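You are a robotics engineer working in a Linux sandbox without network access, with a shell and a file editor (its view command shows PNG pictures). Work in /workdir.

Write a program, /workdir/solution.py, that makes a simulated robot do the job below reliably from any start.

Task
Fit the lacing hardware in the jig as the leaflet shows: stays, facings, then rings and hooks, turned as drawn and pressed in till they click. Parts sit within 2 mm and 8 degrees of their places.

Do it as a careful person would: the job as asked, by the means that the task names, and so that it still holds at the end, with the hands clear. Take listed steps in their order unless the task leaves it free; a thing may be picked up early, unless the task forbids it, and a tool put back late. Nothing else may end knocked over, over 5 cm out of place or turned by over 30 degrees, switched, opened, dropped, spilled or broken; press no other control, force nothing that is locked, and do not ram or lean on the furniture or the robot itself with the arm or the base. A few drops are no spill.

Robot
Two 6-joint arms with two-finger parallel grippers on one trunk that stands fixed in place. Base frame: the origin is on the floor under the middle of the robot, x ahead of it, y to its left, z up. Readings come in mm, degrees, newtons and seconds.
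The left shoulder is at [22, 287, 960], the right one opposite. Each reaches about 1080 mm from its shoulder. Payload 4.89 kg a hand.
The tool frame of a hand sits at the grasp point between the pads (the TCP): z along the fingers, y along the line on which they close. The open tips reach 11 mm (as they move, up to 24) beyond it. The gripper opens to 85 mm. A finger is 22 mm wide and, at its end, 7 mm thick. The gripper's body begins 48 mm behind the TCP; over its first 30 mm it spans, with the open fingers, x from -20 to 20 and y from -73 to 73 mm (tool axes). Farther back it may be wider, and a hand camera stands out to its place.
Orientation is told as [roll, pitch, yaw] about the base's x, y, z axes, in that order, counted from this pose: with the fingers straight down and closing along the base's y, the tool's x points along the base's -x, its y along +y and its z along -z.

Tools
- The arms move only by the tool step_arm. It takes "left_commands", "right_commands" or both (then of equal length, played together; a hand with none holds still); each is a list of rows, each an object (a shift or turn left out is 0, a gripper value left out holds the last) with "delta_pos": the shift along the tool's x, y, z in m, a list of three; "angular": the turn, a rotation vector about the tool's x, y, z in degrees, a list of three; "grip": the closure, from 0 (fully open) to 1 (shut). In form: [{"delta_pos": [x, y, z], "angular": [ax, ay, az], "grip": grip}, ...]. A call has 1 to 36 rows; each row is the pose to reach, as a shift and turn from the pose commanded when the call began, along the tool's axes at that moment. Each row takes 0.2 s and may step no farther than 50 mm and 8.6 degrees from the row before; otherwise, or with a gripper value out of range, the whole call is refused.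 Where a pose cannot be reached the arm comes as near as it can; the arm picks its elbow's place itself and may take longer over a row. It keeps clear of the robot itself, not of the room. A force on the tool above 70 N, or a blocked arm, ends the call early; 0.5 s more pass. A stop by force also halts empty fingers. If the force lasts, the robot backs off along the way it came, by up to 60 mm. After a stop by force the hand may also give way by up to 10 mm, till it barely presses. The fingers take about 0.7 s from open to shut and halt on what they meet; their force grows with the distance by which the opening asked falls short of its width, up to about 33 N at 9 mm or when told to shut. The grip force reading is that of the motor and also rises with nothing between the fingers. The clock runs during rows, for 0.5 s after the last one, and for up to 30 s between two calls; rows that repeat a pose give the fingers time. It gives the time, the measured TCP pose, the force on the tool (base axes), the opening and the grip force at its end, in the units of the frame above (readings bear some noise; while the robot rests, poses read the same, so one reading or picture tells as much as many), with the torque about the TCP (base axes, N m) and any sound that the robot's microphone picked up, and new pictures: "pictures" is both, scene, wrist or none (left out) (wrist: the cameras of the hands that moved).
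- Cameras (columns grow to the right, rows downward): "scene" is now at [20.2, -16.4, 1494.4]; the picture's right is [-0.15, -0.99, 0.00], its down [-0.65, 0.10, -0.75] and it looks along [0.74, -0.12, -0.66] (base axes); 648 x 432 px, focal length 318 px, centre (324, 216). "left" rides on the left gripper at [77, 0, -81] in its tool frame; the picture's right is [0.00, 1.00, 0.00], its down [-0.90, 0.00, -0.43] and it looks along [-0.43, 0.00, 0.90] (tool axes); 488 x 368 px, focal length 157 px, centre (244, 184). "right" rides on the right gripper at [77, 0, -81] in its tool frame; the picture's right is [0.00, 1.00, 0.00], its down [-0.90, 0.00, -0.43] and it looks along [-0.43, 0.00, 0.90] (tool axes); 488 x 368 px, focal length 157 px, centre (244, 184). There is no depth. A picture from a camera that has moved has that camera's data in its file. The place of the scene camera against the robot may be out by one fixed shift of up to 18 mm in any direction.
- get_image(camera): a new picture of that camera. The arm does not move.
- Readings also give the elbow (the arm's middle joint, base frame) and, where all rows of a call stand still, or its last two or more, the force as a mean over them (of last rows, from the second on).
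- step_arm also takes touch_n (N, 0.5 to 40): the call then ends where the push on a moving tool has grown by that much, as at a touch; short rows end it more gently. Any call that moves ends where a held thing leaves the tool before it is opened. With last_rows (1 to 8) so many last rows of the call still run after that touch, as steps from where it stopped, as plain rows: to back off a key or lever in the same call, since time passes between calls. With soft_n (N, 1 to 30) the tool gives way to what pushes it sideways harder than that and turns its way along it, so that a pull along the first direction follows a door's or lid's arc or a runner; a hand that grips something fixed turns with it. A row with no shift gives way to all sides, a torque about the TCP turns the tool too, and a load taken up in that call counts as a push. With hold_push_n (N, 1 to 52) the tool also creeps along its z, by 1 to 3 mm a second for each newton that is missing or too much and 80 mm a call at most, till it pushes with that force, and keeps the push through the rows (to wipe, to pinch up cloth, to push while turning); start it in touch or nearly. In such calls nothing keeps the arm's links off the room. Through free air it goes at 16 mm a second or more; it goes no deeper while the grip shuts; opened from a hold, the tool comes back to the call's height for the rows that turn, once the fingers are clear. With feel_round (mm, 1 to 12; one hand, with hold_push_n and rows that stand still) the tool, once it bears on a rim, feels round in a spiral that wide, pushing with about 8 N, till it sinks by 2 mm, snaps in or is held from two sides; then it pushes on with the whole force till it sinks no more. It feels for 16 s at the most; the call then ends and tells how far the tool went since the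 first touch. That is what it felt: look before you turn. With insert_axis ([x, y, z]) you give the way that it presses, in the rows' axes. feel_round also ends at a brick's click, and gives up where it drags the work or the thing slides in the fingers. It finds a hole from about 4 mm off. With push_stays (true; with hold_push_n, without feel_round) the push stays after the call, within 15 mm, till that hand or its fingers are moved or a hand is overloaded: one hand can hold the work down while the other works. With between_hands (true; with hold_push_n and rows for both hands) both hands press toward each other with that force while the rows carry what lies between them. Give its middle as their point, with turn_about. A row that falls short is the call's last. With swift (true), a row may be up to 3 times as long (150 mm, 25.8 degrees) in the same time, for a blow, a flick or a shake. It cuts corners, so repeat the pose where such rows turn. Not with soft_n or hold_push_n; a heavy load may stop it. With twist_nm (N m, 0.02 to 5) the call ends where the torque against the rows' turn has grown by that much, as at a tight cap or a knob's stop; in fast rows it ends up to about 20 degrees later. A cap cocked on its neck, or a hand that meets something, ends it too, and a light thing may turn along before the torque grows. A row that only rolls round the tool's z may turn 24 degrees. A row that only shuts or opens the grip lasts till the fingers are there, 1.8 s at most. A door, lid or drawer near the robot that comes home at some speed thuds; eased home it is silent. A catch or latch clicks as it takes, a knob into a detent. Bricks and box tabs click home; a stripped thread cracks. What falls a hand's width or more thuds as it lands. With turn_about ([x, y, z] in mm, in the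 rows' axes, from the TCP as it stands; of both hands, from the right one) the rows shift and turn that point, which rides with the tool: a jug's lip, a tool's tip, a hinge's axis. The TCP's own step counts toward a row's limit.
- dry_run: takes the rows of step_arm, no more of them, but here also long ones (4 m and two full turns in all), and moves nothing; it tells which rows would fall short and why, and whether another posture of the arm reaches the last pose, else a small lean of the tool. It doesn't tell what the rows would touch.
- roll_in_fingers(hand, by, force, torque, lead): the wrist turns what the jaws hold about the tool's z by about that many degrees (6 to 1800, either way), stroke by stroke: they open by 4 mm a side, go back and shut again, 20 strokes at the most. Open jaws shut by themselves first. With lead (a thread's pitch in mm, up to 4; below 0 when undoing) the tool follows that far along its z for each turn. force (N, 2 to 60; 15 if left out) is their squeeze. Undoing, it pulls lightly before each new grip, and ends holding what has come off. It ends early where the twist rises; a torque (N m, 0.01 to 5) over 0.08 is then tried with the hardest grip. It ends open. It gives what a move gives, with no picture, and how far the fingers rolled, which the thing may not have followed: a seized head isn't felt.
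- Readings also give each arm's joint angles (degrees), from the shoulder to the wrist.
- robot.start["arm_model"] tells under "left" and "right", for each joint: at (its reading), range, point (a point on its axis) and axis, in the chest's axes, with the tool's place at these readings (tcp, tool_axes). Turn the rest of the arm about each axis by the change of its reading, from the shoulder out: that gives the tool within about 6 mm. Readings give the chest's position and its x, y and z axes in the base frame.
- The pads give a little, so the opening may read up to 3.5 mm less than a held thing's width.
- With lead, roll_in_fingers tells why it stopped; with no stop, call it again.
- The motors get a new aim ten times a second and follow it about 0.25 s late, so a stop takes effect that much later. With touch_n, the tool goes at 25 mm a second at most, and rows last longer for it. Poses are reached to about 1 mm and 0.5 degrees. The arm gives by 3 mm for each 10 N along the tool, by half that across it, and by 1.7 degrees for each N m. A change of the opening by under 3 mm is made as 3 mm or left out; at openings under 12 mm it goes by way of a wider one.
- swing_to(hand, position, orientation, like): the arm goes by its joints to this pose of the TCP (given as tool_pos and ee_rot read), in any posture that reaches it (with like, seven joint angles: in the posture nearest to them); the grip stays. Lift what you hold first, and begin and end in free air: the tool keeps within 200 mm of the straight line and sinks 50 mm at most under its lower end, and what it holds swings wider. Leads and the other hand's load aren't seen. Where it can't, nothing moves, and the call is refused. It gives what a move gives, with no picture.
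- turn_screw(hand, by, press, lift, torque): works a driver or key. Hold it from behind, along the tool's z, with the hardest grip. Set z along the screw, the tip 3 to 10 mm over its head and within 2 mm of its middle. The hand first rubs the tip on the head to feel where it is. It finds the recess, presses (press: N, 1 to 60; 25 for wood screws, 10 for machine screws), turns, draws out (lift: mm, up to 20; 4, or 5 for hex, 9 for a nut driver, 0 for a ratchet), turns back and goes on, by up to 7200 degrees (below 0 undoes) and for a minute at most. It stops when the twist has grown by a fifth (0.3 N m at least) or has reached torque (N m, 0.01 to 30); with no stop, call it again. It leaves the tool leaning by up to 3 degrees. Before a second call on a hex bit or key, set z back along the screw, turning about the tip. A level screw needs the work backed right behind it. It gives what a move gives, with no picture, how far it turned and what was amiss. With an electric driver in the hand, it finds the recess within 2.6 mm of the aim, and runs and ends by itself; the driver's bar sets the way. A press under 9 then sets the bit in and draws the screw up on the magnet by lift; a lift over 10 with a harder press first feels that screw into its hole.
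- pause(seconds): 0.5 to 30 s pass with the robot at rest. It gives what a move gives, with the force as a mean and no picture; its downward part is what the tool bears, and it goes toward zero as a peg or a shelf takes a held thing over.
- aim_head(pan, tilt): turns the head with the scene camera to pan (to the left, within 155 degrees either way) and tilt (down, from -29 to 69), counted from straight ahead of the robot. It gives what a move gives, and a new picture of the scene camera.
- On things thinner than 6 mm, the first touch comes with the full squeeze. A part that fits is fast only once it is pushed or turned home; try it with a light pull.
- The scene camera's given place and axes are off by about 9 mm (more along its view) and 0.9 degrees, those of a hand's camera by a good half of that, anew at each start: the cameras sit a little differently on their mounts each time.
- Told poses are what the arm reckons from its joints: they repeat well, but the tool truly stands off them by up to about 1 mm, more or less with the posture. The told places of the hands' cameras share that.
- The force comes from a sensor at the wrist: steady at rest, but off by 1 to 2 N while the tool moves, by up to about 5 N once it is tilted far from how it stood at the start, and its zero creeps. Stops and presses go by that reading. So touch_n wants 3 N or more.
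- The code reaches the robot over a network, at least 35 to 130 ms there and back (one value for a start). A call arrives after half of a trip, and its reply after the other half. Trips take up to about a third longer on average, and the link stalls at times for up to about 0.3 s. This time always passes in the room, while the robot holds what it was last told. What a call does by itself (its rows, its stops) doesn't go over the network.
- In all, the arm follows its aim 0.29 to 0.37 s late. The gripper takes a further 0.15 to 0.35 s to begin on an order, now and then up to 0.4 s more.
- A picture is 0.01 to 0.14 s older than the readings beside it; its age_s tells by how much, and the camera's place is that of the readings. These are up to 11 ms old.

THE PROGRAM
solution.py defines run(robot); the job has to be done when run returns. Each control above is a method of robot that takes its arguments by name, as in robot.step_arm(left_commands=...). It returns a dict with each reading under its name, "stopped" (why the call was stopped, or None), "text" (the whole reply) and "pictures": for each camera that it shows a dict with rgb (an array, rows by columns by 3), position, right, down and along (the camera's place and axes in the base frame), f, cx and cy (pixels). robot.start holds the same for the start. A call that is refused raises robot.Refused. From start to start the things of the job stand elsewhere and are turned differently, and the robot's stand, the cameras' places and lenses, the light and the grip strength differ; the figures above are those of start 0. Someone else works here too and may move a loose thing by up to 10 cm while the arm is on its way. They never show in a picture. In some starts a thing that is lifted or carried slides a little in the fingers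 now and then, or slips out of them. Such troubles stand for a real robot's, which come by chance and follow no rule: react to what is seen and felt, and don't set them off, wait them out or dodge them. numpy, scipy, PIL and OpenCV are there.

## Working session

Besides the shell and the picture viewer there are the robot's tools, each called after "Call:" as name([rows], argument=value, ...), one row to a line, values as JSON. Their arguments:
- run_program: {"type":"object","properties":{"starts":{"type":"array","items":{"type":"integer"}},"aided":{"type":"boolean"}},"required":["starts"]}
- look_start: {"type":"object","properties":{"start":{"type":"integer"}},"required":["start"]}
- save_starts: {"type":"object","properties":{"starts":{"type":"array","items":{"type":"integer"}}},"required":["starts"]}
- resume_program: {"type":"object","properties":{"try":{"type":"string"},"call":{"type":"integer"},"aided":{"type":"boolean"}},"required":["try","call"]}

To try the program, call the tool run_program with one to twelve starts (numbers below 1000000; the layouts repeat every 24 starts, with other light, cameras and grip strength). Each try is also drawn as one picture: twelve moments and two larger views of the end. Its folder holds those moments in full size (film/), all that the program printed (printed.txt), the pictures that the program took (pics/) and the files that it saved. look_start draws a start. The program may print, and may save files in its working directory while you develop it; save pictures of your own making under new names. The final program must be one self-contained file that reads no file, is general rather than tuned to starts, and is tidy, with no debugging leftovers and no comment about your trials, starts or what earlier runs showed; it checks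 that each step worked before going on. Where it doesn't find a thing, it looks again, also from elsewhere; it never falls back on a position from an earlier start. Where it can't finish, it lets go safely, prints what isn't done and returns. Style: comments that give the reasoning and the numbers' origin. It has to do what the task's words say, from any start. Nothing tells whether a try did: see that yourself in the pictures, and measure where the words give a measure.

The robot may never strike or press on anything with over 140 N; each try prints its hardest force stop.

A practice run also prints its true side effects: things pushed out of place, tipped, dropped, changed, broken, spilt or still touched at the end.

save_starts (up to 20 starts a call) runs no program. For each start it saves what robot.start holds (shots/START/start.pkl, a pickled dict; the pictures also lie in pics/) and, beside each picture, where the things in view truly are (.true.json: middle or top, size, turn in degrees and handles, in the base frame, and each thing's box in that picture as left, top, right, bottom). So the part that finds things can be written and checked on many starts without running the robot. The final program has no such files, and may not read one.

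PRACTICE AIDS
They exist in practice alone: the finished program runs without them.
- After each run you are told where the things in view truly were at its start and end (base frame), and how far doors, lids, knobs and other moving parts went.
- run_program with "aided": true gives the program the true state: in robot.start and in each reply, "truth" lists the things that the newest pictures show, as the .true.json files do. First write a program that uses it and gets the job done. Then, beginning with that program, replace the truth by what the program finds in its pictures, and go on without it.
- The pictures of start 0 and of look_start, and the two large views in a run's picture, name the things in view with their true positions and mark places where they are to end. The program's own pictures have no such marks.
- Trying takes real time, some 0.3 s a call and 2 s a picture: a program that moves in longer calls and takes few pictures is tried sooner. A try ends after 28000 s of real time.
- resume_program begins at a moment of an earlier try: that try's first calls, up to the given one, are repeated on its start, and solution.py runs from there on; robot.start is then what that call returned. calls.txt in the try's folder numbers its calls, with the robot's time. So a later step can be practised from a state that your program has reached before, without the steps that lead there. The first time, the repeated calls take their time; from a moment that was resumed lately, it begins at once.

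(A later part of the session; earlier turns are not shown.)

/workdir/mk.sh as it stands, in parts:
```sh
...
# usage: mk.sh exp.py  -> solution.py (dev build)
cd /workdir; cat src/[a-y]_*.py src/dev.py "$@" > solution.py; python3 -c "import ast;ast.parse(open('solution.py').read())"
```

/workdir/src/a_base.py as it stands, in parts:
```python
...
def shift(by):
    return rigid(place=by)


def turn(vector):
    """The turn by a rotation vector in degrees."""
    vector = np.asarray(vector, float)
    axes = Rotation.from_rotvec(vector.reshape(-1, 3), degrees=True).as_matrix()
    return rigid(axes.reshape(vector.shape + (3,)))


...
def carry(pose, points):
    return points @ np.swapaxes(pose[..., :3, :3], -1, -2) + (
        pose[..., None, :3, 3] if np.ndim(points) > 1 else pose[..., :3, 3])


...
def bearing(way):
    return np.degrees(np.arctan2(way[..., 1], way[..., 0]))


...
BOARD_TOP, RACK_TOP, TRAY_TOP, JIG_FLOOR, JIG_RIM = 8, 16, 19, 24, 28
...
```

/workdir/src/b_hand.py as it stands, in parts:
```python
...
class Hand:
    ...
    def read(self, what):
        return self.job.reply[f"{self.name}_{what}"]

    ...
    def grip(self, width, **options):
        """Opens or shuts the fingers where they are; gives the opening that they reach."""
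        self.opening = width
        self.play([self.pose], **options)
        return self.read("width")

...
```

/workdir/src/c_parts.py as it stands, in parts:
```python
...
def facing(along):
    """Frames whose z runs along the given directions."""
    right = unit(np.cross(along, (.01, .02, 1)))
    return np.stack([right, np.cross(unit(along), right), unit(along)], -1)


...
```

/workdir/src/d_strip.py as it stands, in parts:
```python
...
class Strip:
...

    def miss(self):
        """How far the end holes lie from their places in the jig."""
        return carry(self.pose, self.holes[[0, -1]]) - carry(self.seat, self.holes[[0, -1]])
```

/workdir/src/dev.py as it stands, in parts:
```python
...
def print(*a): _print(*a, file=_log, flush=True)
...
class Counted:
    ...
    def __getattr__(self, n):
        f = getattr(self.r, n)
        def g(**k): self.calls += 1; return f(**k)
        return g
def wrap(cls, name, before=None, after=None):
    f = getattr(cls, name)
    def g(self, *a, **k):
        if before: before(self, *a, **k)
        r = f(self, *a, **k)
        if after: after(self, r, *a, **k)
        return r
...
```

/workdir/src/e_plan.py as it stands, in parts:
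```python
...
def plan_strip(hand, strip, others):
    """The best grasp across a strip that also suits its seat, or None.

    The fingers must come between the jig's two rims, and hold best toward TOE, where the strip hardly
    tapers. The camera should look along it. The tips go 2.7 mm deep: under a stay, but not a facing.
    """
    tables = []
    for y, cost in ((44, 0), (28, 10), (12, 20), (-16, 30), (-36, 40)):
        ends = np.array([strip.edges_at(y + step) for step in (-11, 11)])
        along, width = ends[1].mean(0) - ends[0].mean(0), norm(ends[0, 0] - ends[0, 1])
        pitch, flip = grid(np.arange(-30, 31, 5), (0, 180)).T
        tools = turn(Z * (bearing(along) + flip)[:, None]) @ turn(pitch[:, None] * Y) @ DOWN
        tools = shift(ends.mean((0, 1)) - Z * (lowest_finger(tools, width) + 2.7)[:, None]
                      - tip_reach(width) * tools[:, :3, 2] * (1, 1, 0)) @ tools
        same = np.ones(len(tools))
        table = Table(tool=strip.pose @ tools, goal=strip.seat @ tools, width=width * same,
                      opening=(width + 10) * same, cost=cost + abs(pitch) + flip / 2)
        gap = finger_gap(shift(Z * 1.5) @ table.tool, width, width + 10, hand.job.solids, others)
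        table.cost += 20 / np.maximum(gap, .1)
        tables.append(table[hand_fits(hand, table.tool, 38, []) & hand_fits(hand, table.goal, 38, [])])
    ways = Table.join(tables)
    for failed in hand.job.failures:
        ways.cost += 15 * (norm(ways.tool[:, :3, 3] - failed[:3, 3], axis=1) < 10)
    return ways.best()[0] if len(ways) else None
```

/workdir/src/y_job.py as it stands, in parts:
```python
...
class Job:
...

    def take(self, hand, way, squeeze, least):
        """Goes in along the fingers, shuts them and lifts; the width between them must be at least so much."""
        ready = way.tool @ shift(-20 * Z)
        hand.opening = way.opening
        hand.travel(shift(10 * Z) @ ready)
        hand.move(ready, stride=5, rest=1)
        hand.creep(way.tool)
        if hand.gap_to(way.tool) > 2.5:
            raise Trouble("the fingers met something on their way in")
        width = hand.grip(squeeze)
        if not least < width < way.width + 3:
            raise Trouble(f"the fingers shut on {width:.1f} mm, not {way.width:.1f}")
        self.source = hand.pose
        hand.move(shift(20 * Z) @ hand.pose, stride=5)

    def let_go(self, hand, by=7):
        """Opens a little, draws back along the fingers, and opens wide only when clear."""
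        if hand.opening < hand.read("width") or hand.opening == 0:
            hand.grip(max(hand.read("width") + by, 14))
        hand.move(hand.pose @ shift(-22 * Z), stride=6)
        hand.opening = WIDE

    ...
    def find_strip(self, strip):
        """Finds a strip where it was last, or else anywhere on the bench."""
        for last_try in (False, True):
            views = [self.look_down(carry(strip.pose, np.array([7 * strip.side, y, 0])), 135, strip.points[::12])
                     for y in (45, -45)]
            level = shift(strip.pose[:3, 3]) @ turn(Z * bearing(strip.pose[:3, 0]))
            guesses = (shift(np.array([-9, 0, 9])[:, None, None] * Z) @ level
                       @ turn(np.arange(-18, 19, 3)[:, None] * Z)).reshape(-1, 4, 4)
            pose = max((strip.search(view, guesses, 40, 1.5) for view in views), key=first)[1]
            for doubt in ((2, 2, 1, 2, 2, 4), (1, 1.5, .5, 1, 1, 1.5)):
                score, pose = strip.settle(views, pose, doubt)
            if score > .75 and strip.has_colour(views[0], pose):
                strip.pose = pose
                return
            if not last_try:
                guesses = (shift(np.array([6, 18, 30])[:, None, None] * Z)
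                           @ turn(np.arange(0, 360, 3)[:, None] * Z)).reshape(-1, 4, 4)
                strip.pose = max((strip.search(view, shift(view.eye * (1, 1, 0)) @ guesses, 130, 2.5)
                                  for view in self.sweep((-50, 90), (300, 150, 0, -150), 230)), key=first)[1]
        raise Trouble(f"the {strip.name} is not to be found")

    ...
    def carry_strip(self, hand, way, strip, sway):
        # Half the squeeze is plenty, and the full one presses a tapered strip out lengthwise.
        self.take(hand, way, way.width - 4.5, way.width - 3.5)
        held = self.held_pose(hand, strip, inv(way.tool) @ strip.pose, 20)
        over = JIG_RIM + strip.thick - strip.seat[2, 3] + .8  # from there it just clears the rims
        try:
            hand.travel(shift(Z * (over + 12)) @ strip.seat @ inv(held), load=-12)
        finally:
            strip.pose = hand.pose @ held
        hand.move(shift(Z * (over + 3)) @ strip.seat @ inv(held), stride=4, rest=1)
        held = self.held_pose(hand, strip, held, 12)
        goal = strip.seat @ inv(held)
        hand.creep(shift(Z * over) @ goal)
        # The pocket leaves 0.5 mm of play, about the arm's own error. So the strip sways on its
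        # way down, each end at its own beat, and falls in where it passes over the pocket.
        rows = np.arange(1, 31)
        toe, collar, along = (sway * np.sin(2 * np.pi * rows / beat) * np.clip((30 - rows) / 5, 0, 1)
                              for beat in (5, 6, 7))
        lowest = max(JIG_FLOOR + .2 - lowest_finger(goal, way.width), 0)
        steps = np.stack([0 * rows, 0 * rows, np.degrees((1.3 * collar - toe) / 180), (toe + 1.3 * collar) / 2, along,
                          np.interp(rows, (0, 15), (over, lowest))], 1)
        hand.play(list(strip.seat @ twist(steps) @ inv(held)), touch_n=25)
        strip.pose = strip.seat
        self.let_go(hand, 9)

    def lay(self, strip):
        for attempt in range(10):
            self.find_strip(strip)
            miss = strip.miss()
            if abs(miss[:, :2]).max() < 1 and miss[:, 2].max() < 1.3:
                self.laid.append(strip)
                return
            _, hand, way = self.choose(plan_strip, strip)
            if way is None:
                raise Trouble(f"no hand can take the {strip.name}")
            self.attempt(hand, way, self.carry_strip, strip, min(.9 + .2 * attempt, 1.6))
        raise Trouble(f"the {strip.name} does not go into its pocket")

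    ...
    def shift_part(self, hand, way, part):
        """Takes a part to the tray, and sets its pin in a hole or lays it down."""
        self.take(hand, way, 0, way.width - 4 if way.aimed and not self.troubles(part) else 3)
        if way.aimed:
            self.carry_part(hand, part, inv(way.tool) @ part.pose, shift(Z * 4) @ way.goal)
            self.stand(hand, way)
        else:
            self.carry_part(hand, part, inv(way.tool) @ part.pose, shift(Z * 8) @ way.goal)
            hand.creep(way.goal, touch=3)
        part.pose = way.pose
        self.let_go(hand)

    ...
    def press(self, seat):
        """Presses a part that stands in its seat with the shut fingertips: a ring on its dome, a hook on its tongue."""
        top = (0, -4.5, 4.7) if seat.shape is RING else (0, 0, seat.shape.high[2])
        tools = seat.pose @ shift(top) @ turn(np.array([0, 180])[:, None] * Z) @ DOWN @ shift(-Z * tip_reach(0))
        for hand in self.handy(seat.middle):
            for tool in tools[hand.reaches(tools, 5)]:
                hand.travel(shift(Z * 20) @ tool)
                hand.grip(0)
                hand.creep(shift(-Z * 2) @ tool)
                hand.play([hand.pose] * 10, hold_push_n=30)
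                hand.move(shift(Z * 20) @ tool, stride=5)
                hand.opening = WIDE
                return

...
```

```bash
cd /workdir && cut -c1-200 runs/015_start3/log.txt | grep -v "strip "
```

```text
[54 v2 c2] TRY near stay 2.7 4.5 pick 0 width 27.6 opening 37.5 cost 2.2
[71 v2 c6]   at [-1.2 -0.2 -1.1] [-25.5 286.1  38.1] F [-0.2, 0.3, 0.6] w 38.0 None 
[73 v3 c7]   grip 20.7 [-25.6 286.1  38.1] F [-0.2, 0.4, 0.4] w 27.4 None 
[73 v3 c7]    true [(array([-34.8, 241. ,  17.9]), -90.0, 0)]
[74 v3 c8]   up [-24.8 286.1  59.6] F [-0.2, 0.4, 0.1] w 27.4 None 
[75 v4 c9]   held [ 0.6  0.   0.4 -0.1 -0.3  1.5]
[88 v6 c15] TRY far stay 3.5 4.5 pick 0 width 27.6 opening 37.5 cost 2.2
[97 v6 c18]   at [ 0.  -0.  -0.4] [ 24.6 285.5  38. ] F [-0.6, 0.1, 0.7] w 37.2 None 
[99 v7 c19]   grip 20.8 [ 24.5 285.5  38. ] F [-0.3, 0.2, 0.6] w 27.4 None 
[99 v7 c19]    true [(array([ 34.2, 241. ,  17.7]), 90.0, 0)]
[100 v7 c20]   up [ 25.3 285.8  58.9] F [-0.1, 0.4, -0.5] w 27.4 None 
[101 v8 c21]   held [ 0.6 -0.  -0.2 -0.5  0.2  0.9]
[114 v10 c27] TRY near stay 4.5 4.5 pick 0 width 27.6 opening 37.5 cost 2.2
[123 v10 c30]   at [-0.1  0.2  0. ] [-24.6 286.9  37.4] F [-0.9, -0.5, 0.3] w 37.2 None 
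[124 v11 c31]   grip 21.0 [-24.8 286.8  37.4] F [-0.7, -0.1, 0.3] w 27.4 None 
[124 v11 c31]    true [(array([-33.8, 242. ,  17.9]), -90.0, 0)]
[126 v11 c32]   up [-24.9 287.   57.5] F [-0.6, 0.0, -0.9] w 27.4 None 
[127 v12 c33]   held [-0.1  0.1  0.1 -0.3 -0.4  1.2]
[139 v14 c39] TRY near facing 3.5 30 pick 0 width 27.6 opening 37.5 cost 2.2
[148 v14 c42]   at [ 0.1 -0.5  0.2] [-73.5 285.5  39.6] F [-0.6, -0.4, 0.2] w 37.2 None 
[150 v15 c43]   grip 36.4 [-73.5 285.5  39.6] F [-0.6, -0.4, 0.3] w 27.4 None 
[150 v15 c43]    true [(array([-82.8, 241. ,  19. ]), -90.0, 0)]
[151 v15 c44]   up [-73.5 286.7  58.7] F [-0.8, -0.2, -0.2] w 27.4 None 
[152 v16 c45]   held [ 0.   0.   0.2 -0.2  0.1  0.5]
[164 v18 c51] TRY near stay 2.7 30 pick 0 width 27.6 opening 37.5 cost 2.2
[174 v18 c54]   at [-0.3  0.2 -0.3] [-25.  286.1  38.9] F [-0.1, 0.4, 0.0] w 37.2 None 
[175 v19 c55]   grip 36.9 [-25.  286.1  39. ] F [-0.1, 0.3, 0.0] w 27.4 None 
[175 v19 c55]    true [(array([-34.8, 241. ,  17.9]), -90.0, 0)]
[176 v19 c56]   up [-24.9 286.3  58.9] F [-0.4, 0.4, -0.6] w 27.4 None 
[177 v20 c57]   held [-0.1  0.1  0.3 -0.2 -0.2  1.2]
[190 v22 c63] TRY far stay 4.5 30 pick 0 width 27.6 opening 37.5 cost 2.2
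[198 v22 c66]   at [ 0.  -0.1  0.3] [ 26.1 285.6  37.7] F [-0.8, 0.1, -0.1] w 37.2 None 
[200 v23 c67]   grip 36.5 [ 26.  285.6  37.7] F [-0.6, 0.0, 0.3] w 27.4 None 
[200 v23 c67]    true [(array([ 35.2, 241. ,  17.7]), 89.0, 0)]
[202 v23 c68]   up [ 26.1 285.4  57.5] F [-0.3, 0.2, -0.9] w 27.4 None 
[202 v24 c69]   held [-0.1  0.1 -0.2 -0.4  0.2  0.6]
[215 v26 c75] TRY near stay 2.2 4.5 pick 0 width 27.6 opening 37.5 cost 2.2
[225 v26 c78]   at [-0.1 -0.4  0. ] [-24.2 285.   39.7] F [-0.3, 0.2, 0.5] w 36.9 None 
[226 v27 c79]   grip 21.3 [-24.2 285.1  39.5] F [-0.1, 0.5, -0.3] w 27.4 None 
[226 v27 c79]    true [(array([-33.8, 239. ,  17.9]), -90.0, 0)]
[228 v27 c80]   up [-24.  285.5  59.5] F [-0.5, -0.8, -0.6] w 27.0 None 
[229 v28 c81]   held [ -0.3   0.1  -0.2  -0.8 -12.4   0.4]
[241 v30 c87] TRY near facing 3.5 2.5 pick 0 width 27.6 opening 37.5 cost 2.2
[250 v30 c90]   at [0.2 0.2 0. ] [-73.  286.5  39.4] F [-0.8, -0.2, -0.2] w 37.6 None 
[251 v31 c91]   grip 9.5 [-73.1 286.5  39.5] F [-0.8, -0.3, 0.1] w 27.4 None 
[251 v31 c91]    true [(array([-82.8, 241. ,  18. ]), -90.0, 0)]
[253 v31 c92]   up [-73.4 286.2  59.4] F [0.0, -0.7, -0.5] w 27.4 None 
[254 v32 c93]   held [-0.5 -0.   0.  -0.4 -0.4  0.2]
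[266 v34 c99] TRY near stay 3.5 2.5 pick 0 width 27.6 opening 37.5 cost 2.2
[275 v34 c102]   at [ 0.6 -0.2  0.5] [-23.3 285.9  38.9] F [-0.6, 0.0, 0.1] w 37.6 None 
[276 v35 c103]   grip 9.8 [-23.3 285.9  39. ] F [-0.5, -0.1, 0.4] w 27.4 None 
[276 v35 c103]    true [(array([-32.8, 241. ,  17.9]), -90.0, 0)]
[278 v35 c104]   up [-24.2 286.   58.1] F [0.4, -0.4, -1.1] w 27.4 None 
[279 v36 c105]   held [ 0.1  0.1 -0.2 -0.5  0.1  0.4]
[291 v38 c111] TRY far stay 2.2 4.5 pick 0 width 27.6 opening 37.5 cost 2.2
[300 v38 c114]   at [-0.3 -0.  -0.2] [ 26.1 286.3  39.5] F [-0.8, -0.1, 0.3] w 37.6 None 
[301 v39 c115]   grip 21.6 [ 26.1 286.4  39.6] F [-0.7, -0.1, 0.1] w 27.4 None 
[301 v39 c115]    true [(array([ 35.2, 242. ,  17.7]), 89.0, 0)]
[303 v39 c116]   up [ 26.8 286.5  59.7] F [-1.0, -0.1, -0.3] w 27.4 None 
[304 v40 c117]   held [-0.1  0.1  0.1 -0.2 -2.5  0.2]
[316 v42 c123] TRY near stay 4.5 30 pick 0 width 27.6 opening 37.5 cost 2.2
[325 v42 c126]   at [ 0.1  0.2 -0.2] [-24.  286.3  37.2] F [-0.8, 0.2, 0.6] w 36.9 None 
[326 v43 c127]   grip 37.0 [-24.  286.2  37.2] F [-0.3, 0.4, 0.5] w 27.4 None 
[326 v43 c127]    true [(array([-33.8, 241. ,  17.9]), -90.0, 0)]
[328 v43 c128]   up [-23.9 285.7  57. ] F [-0.6, 0.0, -0.7] w 27.4 None 
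[329 v44 c129]   held [ 0.  -0.   0.3 -0.2 -0.1  1.4]
[342 v46 c135] TRY near facing 2.7 30 pick 0 width 27.6 opening 37.5 cost 2.2
[351 v46 c138]   at [ 0.5 -0.3 -0.3] [-73.  285.8  39.9] F [-1.1, 0.1, 0.7] w 36.9 None 
[352 v47 c139]   grip 36.6 [-73.  285.8  40. ] F [-1.2, -0.2, 1.4] w 27.4 None 
[352 v47 c139]    true [(array([-82.8, 241. ,  19. ]), -90.0, 0)]
[354 v47 c140]   up [-74.  285.7  59.8] F [-0.8, 0.4, -0.5] w 27.4 None 
[355 v48 c141]   held [-0.   0.1 -0.  -0.4  0.1  1. ]
[367 v50 c147] TRY near stay 3.5 30 pick 0 width 27.6 opening 37.5 cost 2.2
[376 v50 c150]   at [0.5 0.3 0.4] [-23.5 285.9  38.8] F [-0.2, -0.1, -0.2] w 37.2 None 
[378 v51 c151]   grip 36.5 [-23.6 285.9  38.7] F [-0.2, -0.3, 0.1] w 27.4 None 
[378 v51 c151]    true [(array([-33.8, 241. ,  17.9]), -90.0, 0)]
[379 v51 c152]   up [-23.6 286.1  57.9] F [-0.7, -0.4, -1.0] w 27.4 None 
[380 v52 c153]   held [-0.2  0.1 -0.4 -0.7 -0.4  1. ]
[392 v54 c159] TRY far stay 4.5 4.5 pick 0 width 27.6 opening 37.5 cost 2.2
[402 v54 c162]   at [ 0.1  0.2 -0.5] [ 24.9 286.2  36.9] F [-0.6, -0.1, -0.3] w 37.2 None 
[403 v55 c163]   grip 20.6 [ 24.9 286.1  37.3] F [-0.5, -0.2, 0.2] w 27.4 None 
[403 v55 c163]    true [(array([ 35.2, 241. ,  17.7]), 90.0, 0)]
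[405 v55 c164]   up [ 25.1 286.5  57.6] F [-1.0, 0.0, -0.7] w 27.4 None 
[406 v56 c165]   held [-0.1  0.1 -0.1 -0.4 -0.   0.9]
[418 v58 c171] TRY near stay 3.5 4.5 pick 0 width 27.6 opening 37.5 cost 2.2
[428 v58 c174]   at [-0.2 -0.1 -0.6] [-24.8 285.3  37.8] F [-0.4, -0.2, -0.5] w 37.2 None 
[429 v59 c175]   grip 20.6 [-24.9 285.3  37.9] F [-0.4, -0.4, -0.2] w 27.4 None 
[429 v59 c175]    true [(array([-34.8, 241. ,  17.9]), -90.0, 0)]
[431 v59 c176]   up [-23.9 285.5  58.4] F [-0.5, -0.5, -0.8] w 27.4 None 
[432 v60 c177]   held [ 0.2  0.1  0.1 -0.3  0.1  1.4]
[444 v62 c183] TRY near facing 2.7 4.5 pick 0 width 27.6 opening 37.5 cost 2.2
[453 v62 c186]   at [ 0.2 -0.   0.3] [-73.2 286.4  40.5] F [0.0, -0.5, -0.1] w 37.2 None 
[455 v63 c187]   grip 18.9 [-73.2 286.4  40.5] F [-0.2, -0.3, -0.1] w 27.0 None 
[455 v63 c187]    true [(array([-83.8, 228. ,  18.9]), -90.0, 0)]
[456 v63 c188]   up [-73.5 286.2  59.8] F [0.3, 0.1, -0.1] w 27.0 None 
[457 v64 c189]   held [ -0.   -0.   -0.3  -0.9 -13.6   0.2]
END fitted 0 laid 0 sim 464 real 418 cpu 20 mem 132
```

```bash
cd /workdir && python3 - <<'E'
def sub(p,a,b,n=1):
    s=open(p).read(); assert s.count(a)>=1,(p,a); open(p,'w').write(s.replace(a,b))
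sub('src/e_plan.py',"The tips go 2.7 mm deep: under a stay, but not a facing.","The tips go 3.8 mm deep: with less than 3 they\n    press the strip out lengthwise, and with more the jig's floor stops them too early.")
sub('src/e_plan.py',"width) + 2.7)","width) + 3.8)")
sub('src/e_plan.py',"shift(Z * 1.5) @ table.tool","shift(Z * 2.5) @ table.tool")
sub('src/y_job.py','''                strip.pose = pose
                return
''','''                strip.rest(pose)
                return
''')
sub('src/y_job.py','''    def take(self, hand, way, squeeze, least):''','''    def take(self, hand, way, least):''')
sub('src/y_job.py','hand.grip(squeeze)','hand.grip(0)')
sub('src/y_job.py','''        # Half the squeeze is plenty, and the full one presses a tapered strip out lengthwise.
        self.take(hand, way, way.width - 4.5, way.width - 3.5)''','''        self.take(hand, way, way.width - 3.5)''')
sub('src/y_job.py','self.take(hand, way, 0, ','self.take(hand, way, ')
sub('src/y_job.py','''        if hand.opening < hand.read("width") or hand.opening == 0:
            hand.grip(max(hand.read("width") + by, 14))
''','''        hand.grip(max(hand.read("width") + by, 14))
''')
sub('src/y_job.py','''            miss = strip.miss()
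            if abs(miss[:, :2]).max() < 1 and miss[:, 2].max() < 1.3:
''','''            if strip.seated():
''')
sub('src/d_strip.py','''    def miss(self):''','''    def rest(self, pose):
        """Takes a seen pose. Its height is only good to 1 mm, so on the rack the rack's own is better."""
        rack = RACK_TOP + self.thick
        if abs(carry(pose, self.holes)[:, 2] - rack).max() < 2.2:
            pose = shift((*pose[:2, 3], rack)) @ turn(Z * bearing(pose[:3, 0]))
        self.pose = pose

    def seated(self):
        """An end that rides on the jig's rim is seen 0.6 mm higher still, as all heights are."""
        miss, rim = self.miss(), JIG_RIM + self.thick - self.seat[2, 3]
        return abs(miss[:, :2]).max() < 1.3 and miss[:, 2].max() < .6 + rim / 2

    def miss(self):''')
sub('src/dev.py','''        def g(**k): self.calls += 1; return f(**k)''','''        def g(**k):
            self.calls += 1; r = f(**k)
            odd = [x for x in r if 'leant' in x or 'touch' in x or 'short' in x]
            if odd: print('ODD', self.calls, odd)
            return r''')
E
./mk.sh exp1.py
```

```text
(no output)
```

Call:
run_program(starts=[0,1,3,4,6,8], aided=true)

```text
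start 0: the program ran to its end; ended at 871 s after 308 calls; force stops 0; side effects: none; picture: runs/016_start0/film.png
truly, at the start (base frame, mm): white backing stay middle [698.0, 121.0, 777.0], turned -90.0 degrees; leather facing middle [649.0, 121.0, 777.0], turned -90.0 degrees; white backing stay middle [766.0, 121.0, 777.0], turned 90.0 degrees; leather facing middle [815.0, 121.0, 777.0], turned 90.0 degrees; brass lace ring middle [634.0, -164.0, 768.0], turned -49.0 degrees; brass lace ring middle [621.0, -444.0, 765.0], turned 170.0 degrees; brass lace ring middle [834.0, -171.0, 768.0], turned 78.0 degrees; brass lace ring middle [712.0, -321.0, 778.0], turned -90.0 degrees; brass lace ring middle [695.0, -455.0, 768.0], turned -80.0 degrees; brass lace ring middle [840.0, -394.0, 767.0], turned 97.0 degrees; silver speed hook middle [626.0, -364.0, 767.0], turned 152.0 degrees; silver speed hook middle [625.0, -322.0, 767.0], turned 174.0 degrees; silver speed hook middle [751.0, -393.0, 779.0], turned -90.0 degrees; silver speed hook middle [848.0, -335.0, 769.0], turned -47.0 degrees; silver speed hook middle [632.0, -55.0, 774.0], turned 96.0 degrees; black locking hook middle [688.0, -255.0, 775.0], turned 26.0 degrees
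truly, at the end (base frame, mm): white backing stay middle [691.0, -121.0, 785.0], turned -90.0 degrees; leather facing middle [691.0, -121.0, 788.0], turned -90.0 degrees; white backing stay middle [775.0, -120.0, 785.0], turned 90.0 degrees; leather facing middle [775.0, -120.0, 788.0], turned 90.0 degrees; brass lace ring middle [637.0, -153.0, 768.0], turned -86.0 degrees; brass lace ring middle [845.0, -272.0, 765.0], turned 27.0 degrees; brass lace ring middle [621.0, -444.0, 765.0], turned 170.0 degrees; brass lace ring middle [827.0, -164.0, 768.0], turned 94.0 degrees; brass lace ring middle [712.0, -321.0, 778.0], turned -90.0 degrees; brass lace ring middle [676.0, -544.0, 768.0], turned -81.0 degrees; brass lace ring middle [840.0, -394.0, 767.0], turned 97.0 degrees; silver speed hook middle [772.0, -203.0, 790.0], turned 89.0 degrees; silver speed hook middle [698.0, -180.0, 790.0], turned -90.0 degrees; silver speed hook middle [694.0, -204.0, 790.0], turned -89.0 degrees; silver speed hook middle [751.0, -393.0, 779.0], turned -90.0 degrees; silver speed hook middle [706.0, -393.0, 779.0], turned -74.0 degrees
truly, parts that move: boot tongue turns from 0 (shut) to 75 (open) degrees: -0 at the start, -0 to -0 on the way, -0 at the end; zero key slides from 0 (shut) to 6 (open) mm: -0 at the start, -0 to -0 on the way, -0 at the end
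END fitted 3 laid 4 sim 871 real 1652 cpu 146 mem 274

start 1: the program ran to its end; ended at 195 s after 58 calls; force stops 0; side effects: none; picture: runs/016_start1/film.png
truly, at the start (base frame, mm): white backing stay middle [798.0, 271.0, 777.0], turned -90.0 degrees; leather facing middle [749.0, 271.0, 777.0], turned -90.0 degrees; white backing stay middle [866.0, 271.0, 777.0], turned 90.0 degrees; leather facing middle [915.0, 271.0, 777.0], turned 90.0 degrees; brass lace ring middle [869.0, -114.0, 778.0], turned -177.0 degrees; brass lace ring middle [812.0, -268.0, 776.0], turned 32.0 degrees; brass lace ring middle [767.0, -243.0, 778.0], turned -90.0 degrees; brass lace ring middle [812.0, -135.0, 778.0], turned -90.0 degrees; brass lace ring middle [711.0, 14.0, 765.0], turned 111.0 degrees; brass lace ring middle [950.0, -237.0, 765.0], turned -10.0 degrees; brass lace ring middle [955.0, -191.0, 765.0], turned -54.0 degrees; silver speed hook middle [721.0, -69.0, 766.0], turned -47.0 degrees; silver speed hook middle [712.0, -255.0, 768.0], turned -159.0 degrees; silver speed hook middle [920.0, -288.0, 769.0], turned -85.0 degrees; silver speed hook middle [735.0, -312.0, 766.0], turned -84.0 degrees; black locking hook middle [710.0, 61.0, 768.0], turned 178.0 degrees
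truly, at the end (base frame, mm): white backing stay middle [789.0, 29.0, 785.0], turned -90.0 degrees; leather facing middle [749.0, 271.0, 777.0], turned -90.0 degrees; white backing stay middle [866.0, 271.0, 777.0], turned 90.0 degrees; leather facing middle [915.0, 271.0, 777.0], turned 90.0 degrees; brass lace ring middle [869.0, -114.0, 778.0], turned -177.0 degrees; brass lace ring middle [812.0, -268.0, 776.0], turned 32.0 degrees; brass lace ring middle [767.0, -243.0, 778.0], turned -90.0 degrees; brass lace ring middle [812.0, -135.0, 778.0], turned -90.0 degrees; silver speed hook middle [930.0, -71.0, 774.0], turned -175.0 degrees; silver speed hook middle [942.0, 17.0, 766.0], turned 120.0 degrees; black locking hook middle [710.0, 61.0, 768.0], turned 178.0 degrees; setting jig middle [832.0, 30.0, 778.0], turned -90.0 degrees; hardware kit board middle [832.0, 55.0, 769.0], turned -90.0 degrees; pen middle [1010.0, 240.0, 765.0], turned -10.0 degrees; sticker backing card middle [1015.0, 360.0, 761.0], turned -90.0 degrees; detector switch middle [1068.0, 350.0, 796.0], slid to 0.0 (shut 0.0, open 16.0)
truly, parts that move: boot tongue turns from 0 (shut) to 75 (open) degrees: -0 at the start, -0 to -0 on the way, -0 at the end; detector switch slides from 0 (shut) to 16 (open) mm: 0 at the start, 0 to 0 on the way, 0 at the end
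END fitted 0 laid 1 sim 195 real 293 cpu 67 mem 278

start 3: the program ran to its end; ended at 416 s after 147 calls; force stops 0; side effects: none; picture: runs/016_start3/film.png
truly, at the start (base frame, mm): white backing stay middle [648.0, 171.0, 777.0], turned -90.0 degrees; leather facing middle [599.0, 171.0, 777.0], turned -90.0 degrees; white backing stay middle [716.0, 171.0, 777.0], turned 90.0 degrees; leather facing middle [765.0, 171.0, 777.0], turned 90.0 degrees; brass lace ring middle [550.0, -321.0, 766.0], turned 63.0 degrees; brass lace ring middle [617.0, -307.0, 778.0], turned -90.0 degrees; brass lace ring middle [575.0, -39.0, 768.0], turned -7.0 degrees; brass lace ring middle [765.0, -395.0, 769.0], turned 45.0 degrees; brass lace ring middle [567.0, -126.0, 765.0], turned 64.0 degrees; brass lace ring middle [571.0, -257.0, 765.0], turned -23.0 degrees; silver speed hook middle [674.0, -205.0, 774.0], turned -34.0 degrees; silver speed hook middle [705.0, -403.0, 766.0], turned 145.0 degrees; silver speed hook middle [624.0, -398.0, 766.0], turned -37.0 degrees; black locking hook middle [700.0, -308.0, 780.0], turned 138.0 degrees; black locking hook middle [745.0, -343.0, 780.0], turned -90.0 degrees; setting jig middle [682.0, -70.0, 778.0], turned -90.0 degrees
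truly, at the end (base frame, mm): white backing stay middle [641.0, -71.0, 789.0], turned -90.0 degrees; leather facing middle [609.0, 172.0, 777.0], turned -91.0 degrees; white backing stay middle [725.0, 171.0, 777.0], turned 89.0 degrees; leather facing middle [775.0, 170.0, 777.0], turned 89.0 degrees; brass lace ring middle [550.0, -321.0, 766.0], turned 63.0 degrees; brass lace ring middle [620.0, -305.0, 778.0], turned -91.0 degrees; brass lace ring middle [570.0, -40.0, 765.0], turned -41.0 degrees; brass lace ring middle [568.0, -125.0, 765.0], turned 81.0 degrees; brass lace ring middle [571.0, -257.0, 765.0], turned -23.0 degrees; brass lace ring middle [799.0, -142.0, 765.0], turned -39.0 degrees; silver speed hook middle [680.0, -204.0, 774.0], turned -33.0 degrees; silver speed hook middle [624.0, -398.0, 766.0], turned -37.0 degrees; silver speed hook middle [797.0, -199.0, 768.0], turned 18.0 degrees; silver speed hook middle [715.0, -208.0, 774.0], turned -179.0 degrees; setting jig middle [691.0, -70.0, 778.0], turned -91.0 degrees; hardware kit board middle [690.0, -45.0, 769.0], turned -91.0 degrees
truly, parts that move: boot tongue turns from 0 (shut) to 75 (open) degrees: -0 at the start, -0 to -0 on the way, -0 at the end
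END fitted 0 laid 0 sim 416 real 585 cpu 97 mem 269

start 4: the program ran to its end; ended at 438 s after 142 calls; force stops 0; side effects: lace hook a6 is still touched; picture: runs/016_start4/film.png
truly, at the start (base frame, mm): white backing stay middle [698.0, 221.0, 777.0], turned -90.0 degrees; leather facing middle [649.0, 221.0, 777.0], turned -90.0 degrees; white backing stay middle [766.0, 221.0, 777.0], turned 90.0 degrees; leather facing middle [815.0, 221.0, 777.0], turned 90.0 degrees; brass lace ring middle [851.0, -278.0, 768.0], turned 133.0 degrees; brass lace ring middle [619.0, -59.0, 765.0], turned -58.0 degrees; brass lace ring middle [667.0, -293.0, 778.0], turned -90.0 degrees; brass lace ring middle [712.0, -185.0, 778.0], turned -90.0 degrees; brass lace ring middle [607.0, -217.0, 765.0], turned 101.0 degrees; brass lace ring middle [819.0, -326.0, 768.0], turned 7.0 degrees; silver speed hook middle [750.0, -185.0, 779.0], turned -90.0 degrees; silver speed hook middle [607.0, -292.0, 766.0], turned -128.0 degrees; silver speed hook middle [688.0, -330.0, 768.0], turned -93.0 degrees; silver speed hook middle [638.0, -155.0, 774.0], turned 68.0 degrees; black locking hook middle [604.0, -13.0, 767.0], turned 109.0 degrees; black locking hook middle [768.0, -337.0, 768.0], turned -61.0 degrees
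truly, at the end (base frame, mm): white backing stay middle [690.0, -21.0, 785.0], turned -90.0 degrees; leather facing middle [690.0, -22.0, 788.0], turned -90.0 degrees; white backing stay middle [775.0, -21.0, 785.0], turned 90.0 degrees; leather facing middle [774.0, -22.0, 788.0], turned 90.0 degrees; brass lace ring middle [851.0, -278.0, 768.0], turned 133.0 degrees; brass lace ring middle [619.0, -59.0, 765.0], turned -58.0 degrees; brass lace ring middle [847.0, -161.0, 765.0], turned 92.0 degrees; brass lace ring middle [855.0, -86.0, 765.0], turned -23.0 degrees; brass lace ring middle [607.0, -217.0, 765.0], turned 101.0 degrees; brass lace ring middle [818.0, -325.0, 768.0], turned 10.0 degrees; silver speed hook middle [750.0, -185.0, 779.0], turned -90.0 degrees; silver speed hook middle [755.0, -274.0, 795.0], turned 150.0 degrees; silver speed hook middle [688.0, -330.0, 768.0], turned -93.0 degrees; silver speed hook middle [638.0, -155.0, 774.0], turned 68.0 degrees; silver speed hook middle [860.0, -182.0, 766.0], turned -21.0 degrees; black locking hook middle [604.0, -13.0, 767.0], turned 109.0 degrees
truly, parts that move: zero key slides from 0 (shut) to 6 (open) mm: -0 at the start, -0 to -0 on the way, -0 at the end; boot tongue turns from 0 (shut) to 75 (open) degrees: -0 at the start, -0 to -0 on the way, -0 at the end; boot tongue turns from 0 (shut) to 75 (open) degrees: -0 at the start, -0 to -0 on the way, -0 at the end; boot tongue turns from 0 (shut) to 73 (open) degrees: -0 at the start, -0 to -0 on the way, -0 at the end; detector switch slides from 0 (shut) to 16 (open) mm: 0 at the start, 0 to 0 on the way, 0 at the end; count key slides from 0 (shut) to 6 (open) mm: -0 at the start, -0 to -0 on the way, -0 at the end
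END fitted 0 laid 4 sim 438 real 682 cpu 114 mem 274

start 6: the program ran to its end; ended at 567 s after 188 calls; force stops 0; side effects: lace hook a5 is still touched; picture: runs/016_start6/film.png
truly, at the start (base frame, mm): white backing stay middle [748.0, 321.0, 777.0], turned -90.0 degrees; leather facing middle [699.0, 321.0, 777.0], turned -90.0 degrees; white backing stay middle [816.0, 321.0, 777.0], turned 90.0 degrees; leather facing middle [865.0, 321.0, 777.0], turned 90.0 degrees; brass lace ring middle [717.0, -85.0, 778.0], turned -90.0 degrees; brass lace ring middle [675.0, -178.0, 767.0], turned -70.0 degrees; brass lace ring middle [671.0, 94.0, 765.0], turned -1.0 degrees; brass lace ring middle [767.0, -244.0, 764.0], turned 168.0 degrees; brass lace ring middle [888.0, -215.0, 767.0], turned 52.0 degrees; brass lace ring middle [833.0, -239.0, 769.0], turned -76.0 degrees; brass lace ring middle [658.0, -35.0, 765.0], turned 174.0 degrees; brass lace ring middle [762.0, -193.0, 778.0], turned -90.0 degrees; silver speed hook middle [676.0, -113.0, 770.0], turned -102.0 degrees; silver speed hook middle [755.0, -121.0, 779.0], turned 83.0 degrees; hardware kit board middle [782.0, 105.0, 769.0], turned -90.0 degrees; setting jig middle [782.0, 80.0, 778.0], turned -90.0 degrees
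truly, at the end (base frame, mm): leather facing middle [740.0, 79.0, 788.0], turned -90.0 degrees; leather facing middle [825.0, 79.0, 788.0], turned 90.0 degrees; brass lace ring middle [675.0, -178.0, 767.0], turned -70.0 degrees; brass lace ring middle [658.0, -35.0, 765.0], turned 174.0 degrees; silver speed hook middle [883.0, 94.0, 779.0], turned -86.0 degrees; silver speed hook middle [743.0, -4.0, 790.0], turned -89.0 degrees; silver speed hook middle [675.0, -113.0, 770.0], turned -101.0 degrees; setting jig middle [782.0, 80.0, 778.0], turned -90.0 degrees; hardware kit board middle [782.0, 105.0, 769.0], turned -90.0 degrees; boot upper middle [1019.0, 69.0, 827.0], turned -86.0 degrees; boot tongue middle [1014.0, 67.0, 868.0], turned to -0.0 degrees (shut 0.0, open 75.0); pen middle [960.0, 290.0, 765.0], turned -10.0 degrees; bundle ticket middle [1120.0, 275.0, 760.0], turned 0.0 degrees; sticker backing card middle [965.0, 410.0, 761.0], turned -90.0 degrees; detector switch middle [1018.0, 400.0, 796.0], slid to 0.0 (shut 0.0, open 16.0); ink pad middle [1210.0, -170.0, 768.0], turned -90.0 degrees
truly, parts that move: zero key slides from 0 (shut) to 6 (open) mm: -0 at the start, -0 to -0 on the way, -0 at the end; count key slides from 0 (shut) to 6 (open) mm: -0 at the start, -0 to -0 on the way, -0 at the end; boot tongue turns from 0 (shut) to 75 (open) degrees: -0 at the start, -0 to -0 on the way, -0 at the end; boot tongue turns from 0 (shut) to 75 (open) degrees: -0 at the start, -0 to -0 on the way, -0 at the end; boot tongue turns from 0 (shut) to 73 (open) degrees: -0 at the start, -0 to -0 on the way, -0 at the end; detector switch slides from 0 (shut) to 16 (open) mm: 0 at the start, 0 to 0 on the way, 0 at the end; boot tongue turns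 from 0 (shut) to 75 (open) degrees: -0 at the start, -0 to -0 on the way, -0 at the end
END fitted 1 laid 4 sim 567 real 878 cpu 125 mem 278

start 8: the program ran to its end; ended at 216 s after 58 calls; force stops 0; side effects: none; picture: runs/016_start8/film.png
truly, at the start (base frame, mm): white backing stay middle [798.0, 321.0, 777.0], turned -90.0 degrees; leather facing middle [749.0, 321.0, 777.0], turned -90.0 degrees; white backing stay middle [866.0, 321.0, 777.0], turned 90.0 degrees; leather facing middle [915.0, 321.0, 777.0], turned 90.0 degrees; brass lace ring middle [771.0, -59.0, 773.0], turned -114.0 degrees; brass lace ring middle [767.0, -121.0, 778.0], turned -90.0 degrees; brass lace ring middle [719.0, -181.0, 765.0], turned -22.0 degrees; brass lace ring middle [759.0, -229.0, 768.0], turned 10.0 degrees; brass lace ring middle [717.0, -67.0, 765.0], turned 82.0 degrees; brass lace ring middle [863.0, -227.0, 768.0], turned 0.0 degrees; brass lace ring middle [812.0, -157.0, 778.0], turned -90.0 degrees; silver speed hook middle [727.0, -138.0, 767.0], turned 167.0 degrees; silver speed hook middle [818.0, -283.0, 766.0], turned -84.0 degrees; silver speed hook middle [850.0, -157.0, 779.0], turned -90.0 degrees; setting jig middle [832.0, 80.0, 778.0], turned -90.0 degrees; hardware kit board middle [832.0, 105.0, 769.0], turned -90.0 degrees
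truly, at the end (base frame, mm): white backing stay middle [790.0, 79.0, 785.0], turned -90.0 degrees; leather facing middle [749.0, 321.0, 777.0], turned -90.0 degrees; white backing stay middle [866.0, 321.0, 777.0], turned 90.0 degrees; leather facing middle [915.0, 321.0, 777.0], turned 90.0 degrees; brass lace ring middle [719.0, -181.0, 765.0], turned -22.0 degrees; brass lace ring middle [759.0, -229.0, 768.0], turned 10.0 degrees; silver speed hook middle [939.0, 210.0, 770.0], turned 75.0 degrees; pen middle [1010.0, 290.0, 765.0], turned -10.0 degrees; sticker backing card middle [1015.0, 410.0, 761.0], turned -90.0 degrees; setting jig middle [832.0, 80.0, 778.0], turned -90.0 degrees; detector switch middle [1068.0, 400.0, 796.0], slid to 0.0 (shut 0.0, open 16.0); hardware kit board middle [832.0, 105.0, 769.0], turned -90.0 degrees; boot upper middle [1069.0, 69.0, 827.0], turned -86.0 degrees; boot tongue middle [1064.0, 67.0, 868.0], turned to -0.0 degrees (shut 0.0, open 75.0); bundle ticket middle [1170.0, 275.0, 760.0], turned 0.0 degrees; nail brush middle [1005.0, 550.0, 777.0], turned -66.0 degrees
truly, parts that move: boot tongue turns from 0 (shut) to 75 (open) degrees: -0 at the start, -0 to -0 on the way, -0 at the end; boot tongue turns from 0 (shut) to 75 (open) degrees: -0 at the start, -0 to -0 on the way, -0 at the end; boot tongue turns from 0 (shut) to 73 (open) degrees: -0 at the start, -0 to -0 on the way, -0 at the end; zero key slides from 0 (shut) to 6 (open) mm: -0 at the start, -0 to -0 on the way, -0 at the end; count key slides from 0 (shut) to 6 (open) mm: -0 at the start, -0 to -0 on the way, -0 at the end; detector switch slides from 0 (shut) to 16 (open) mm: 0 at the start, 0 to 0 on the way, 0 at the end
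END fitted 0 laid 1 sim 216 real 372 cpu 92 mem 271
```

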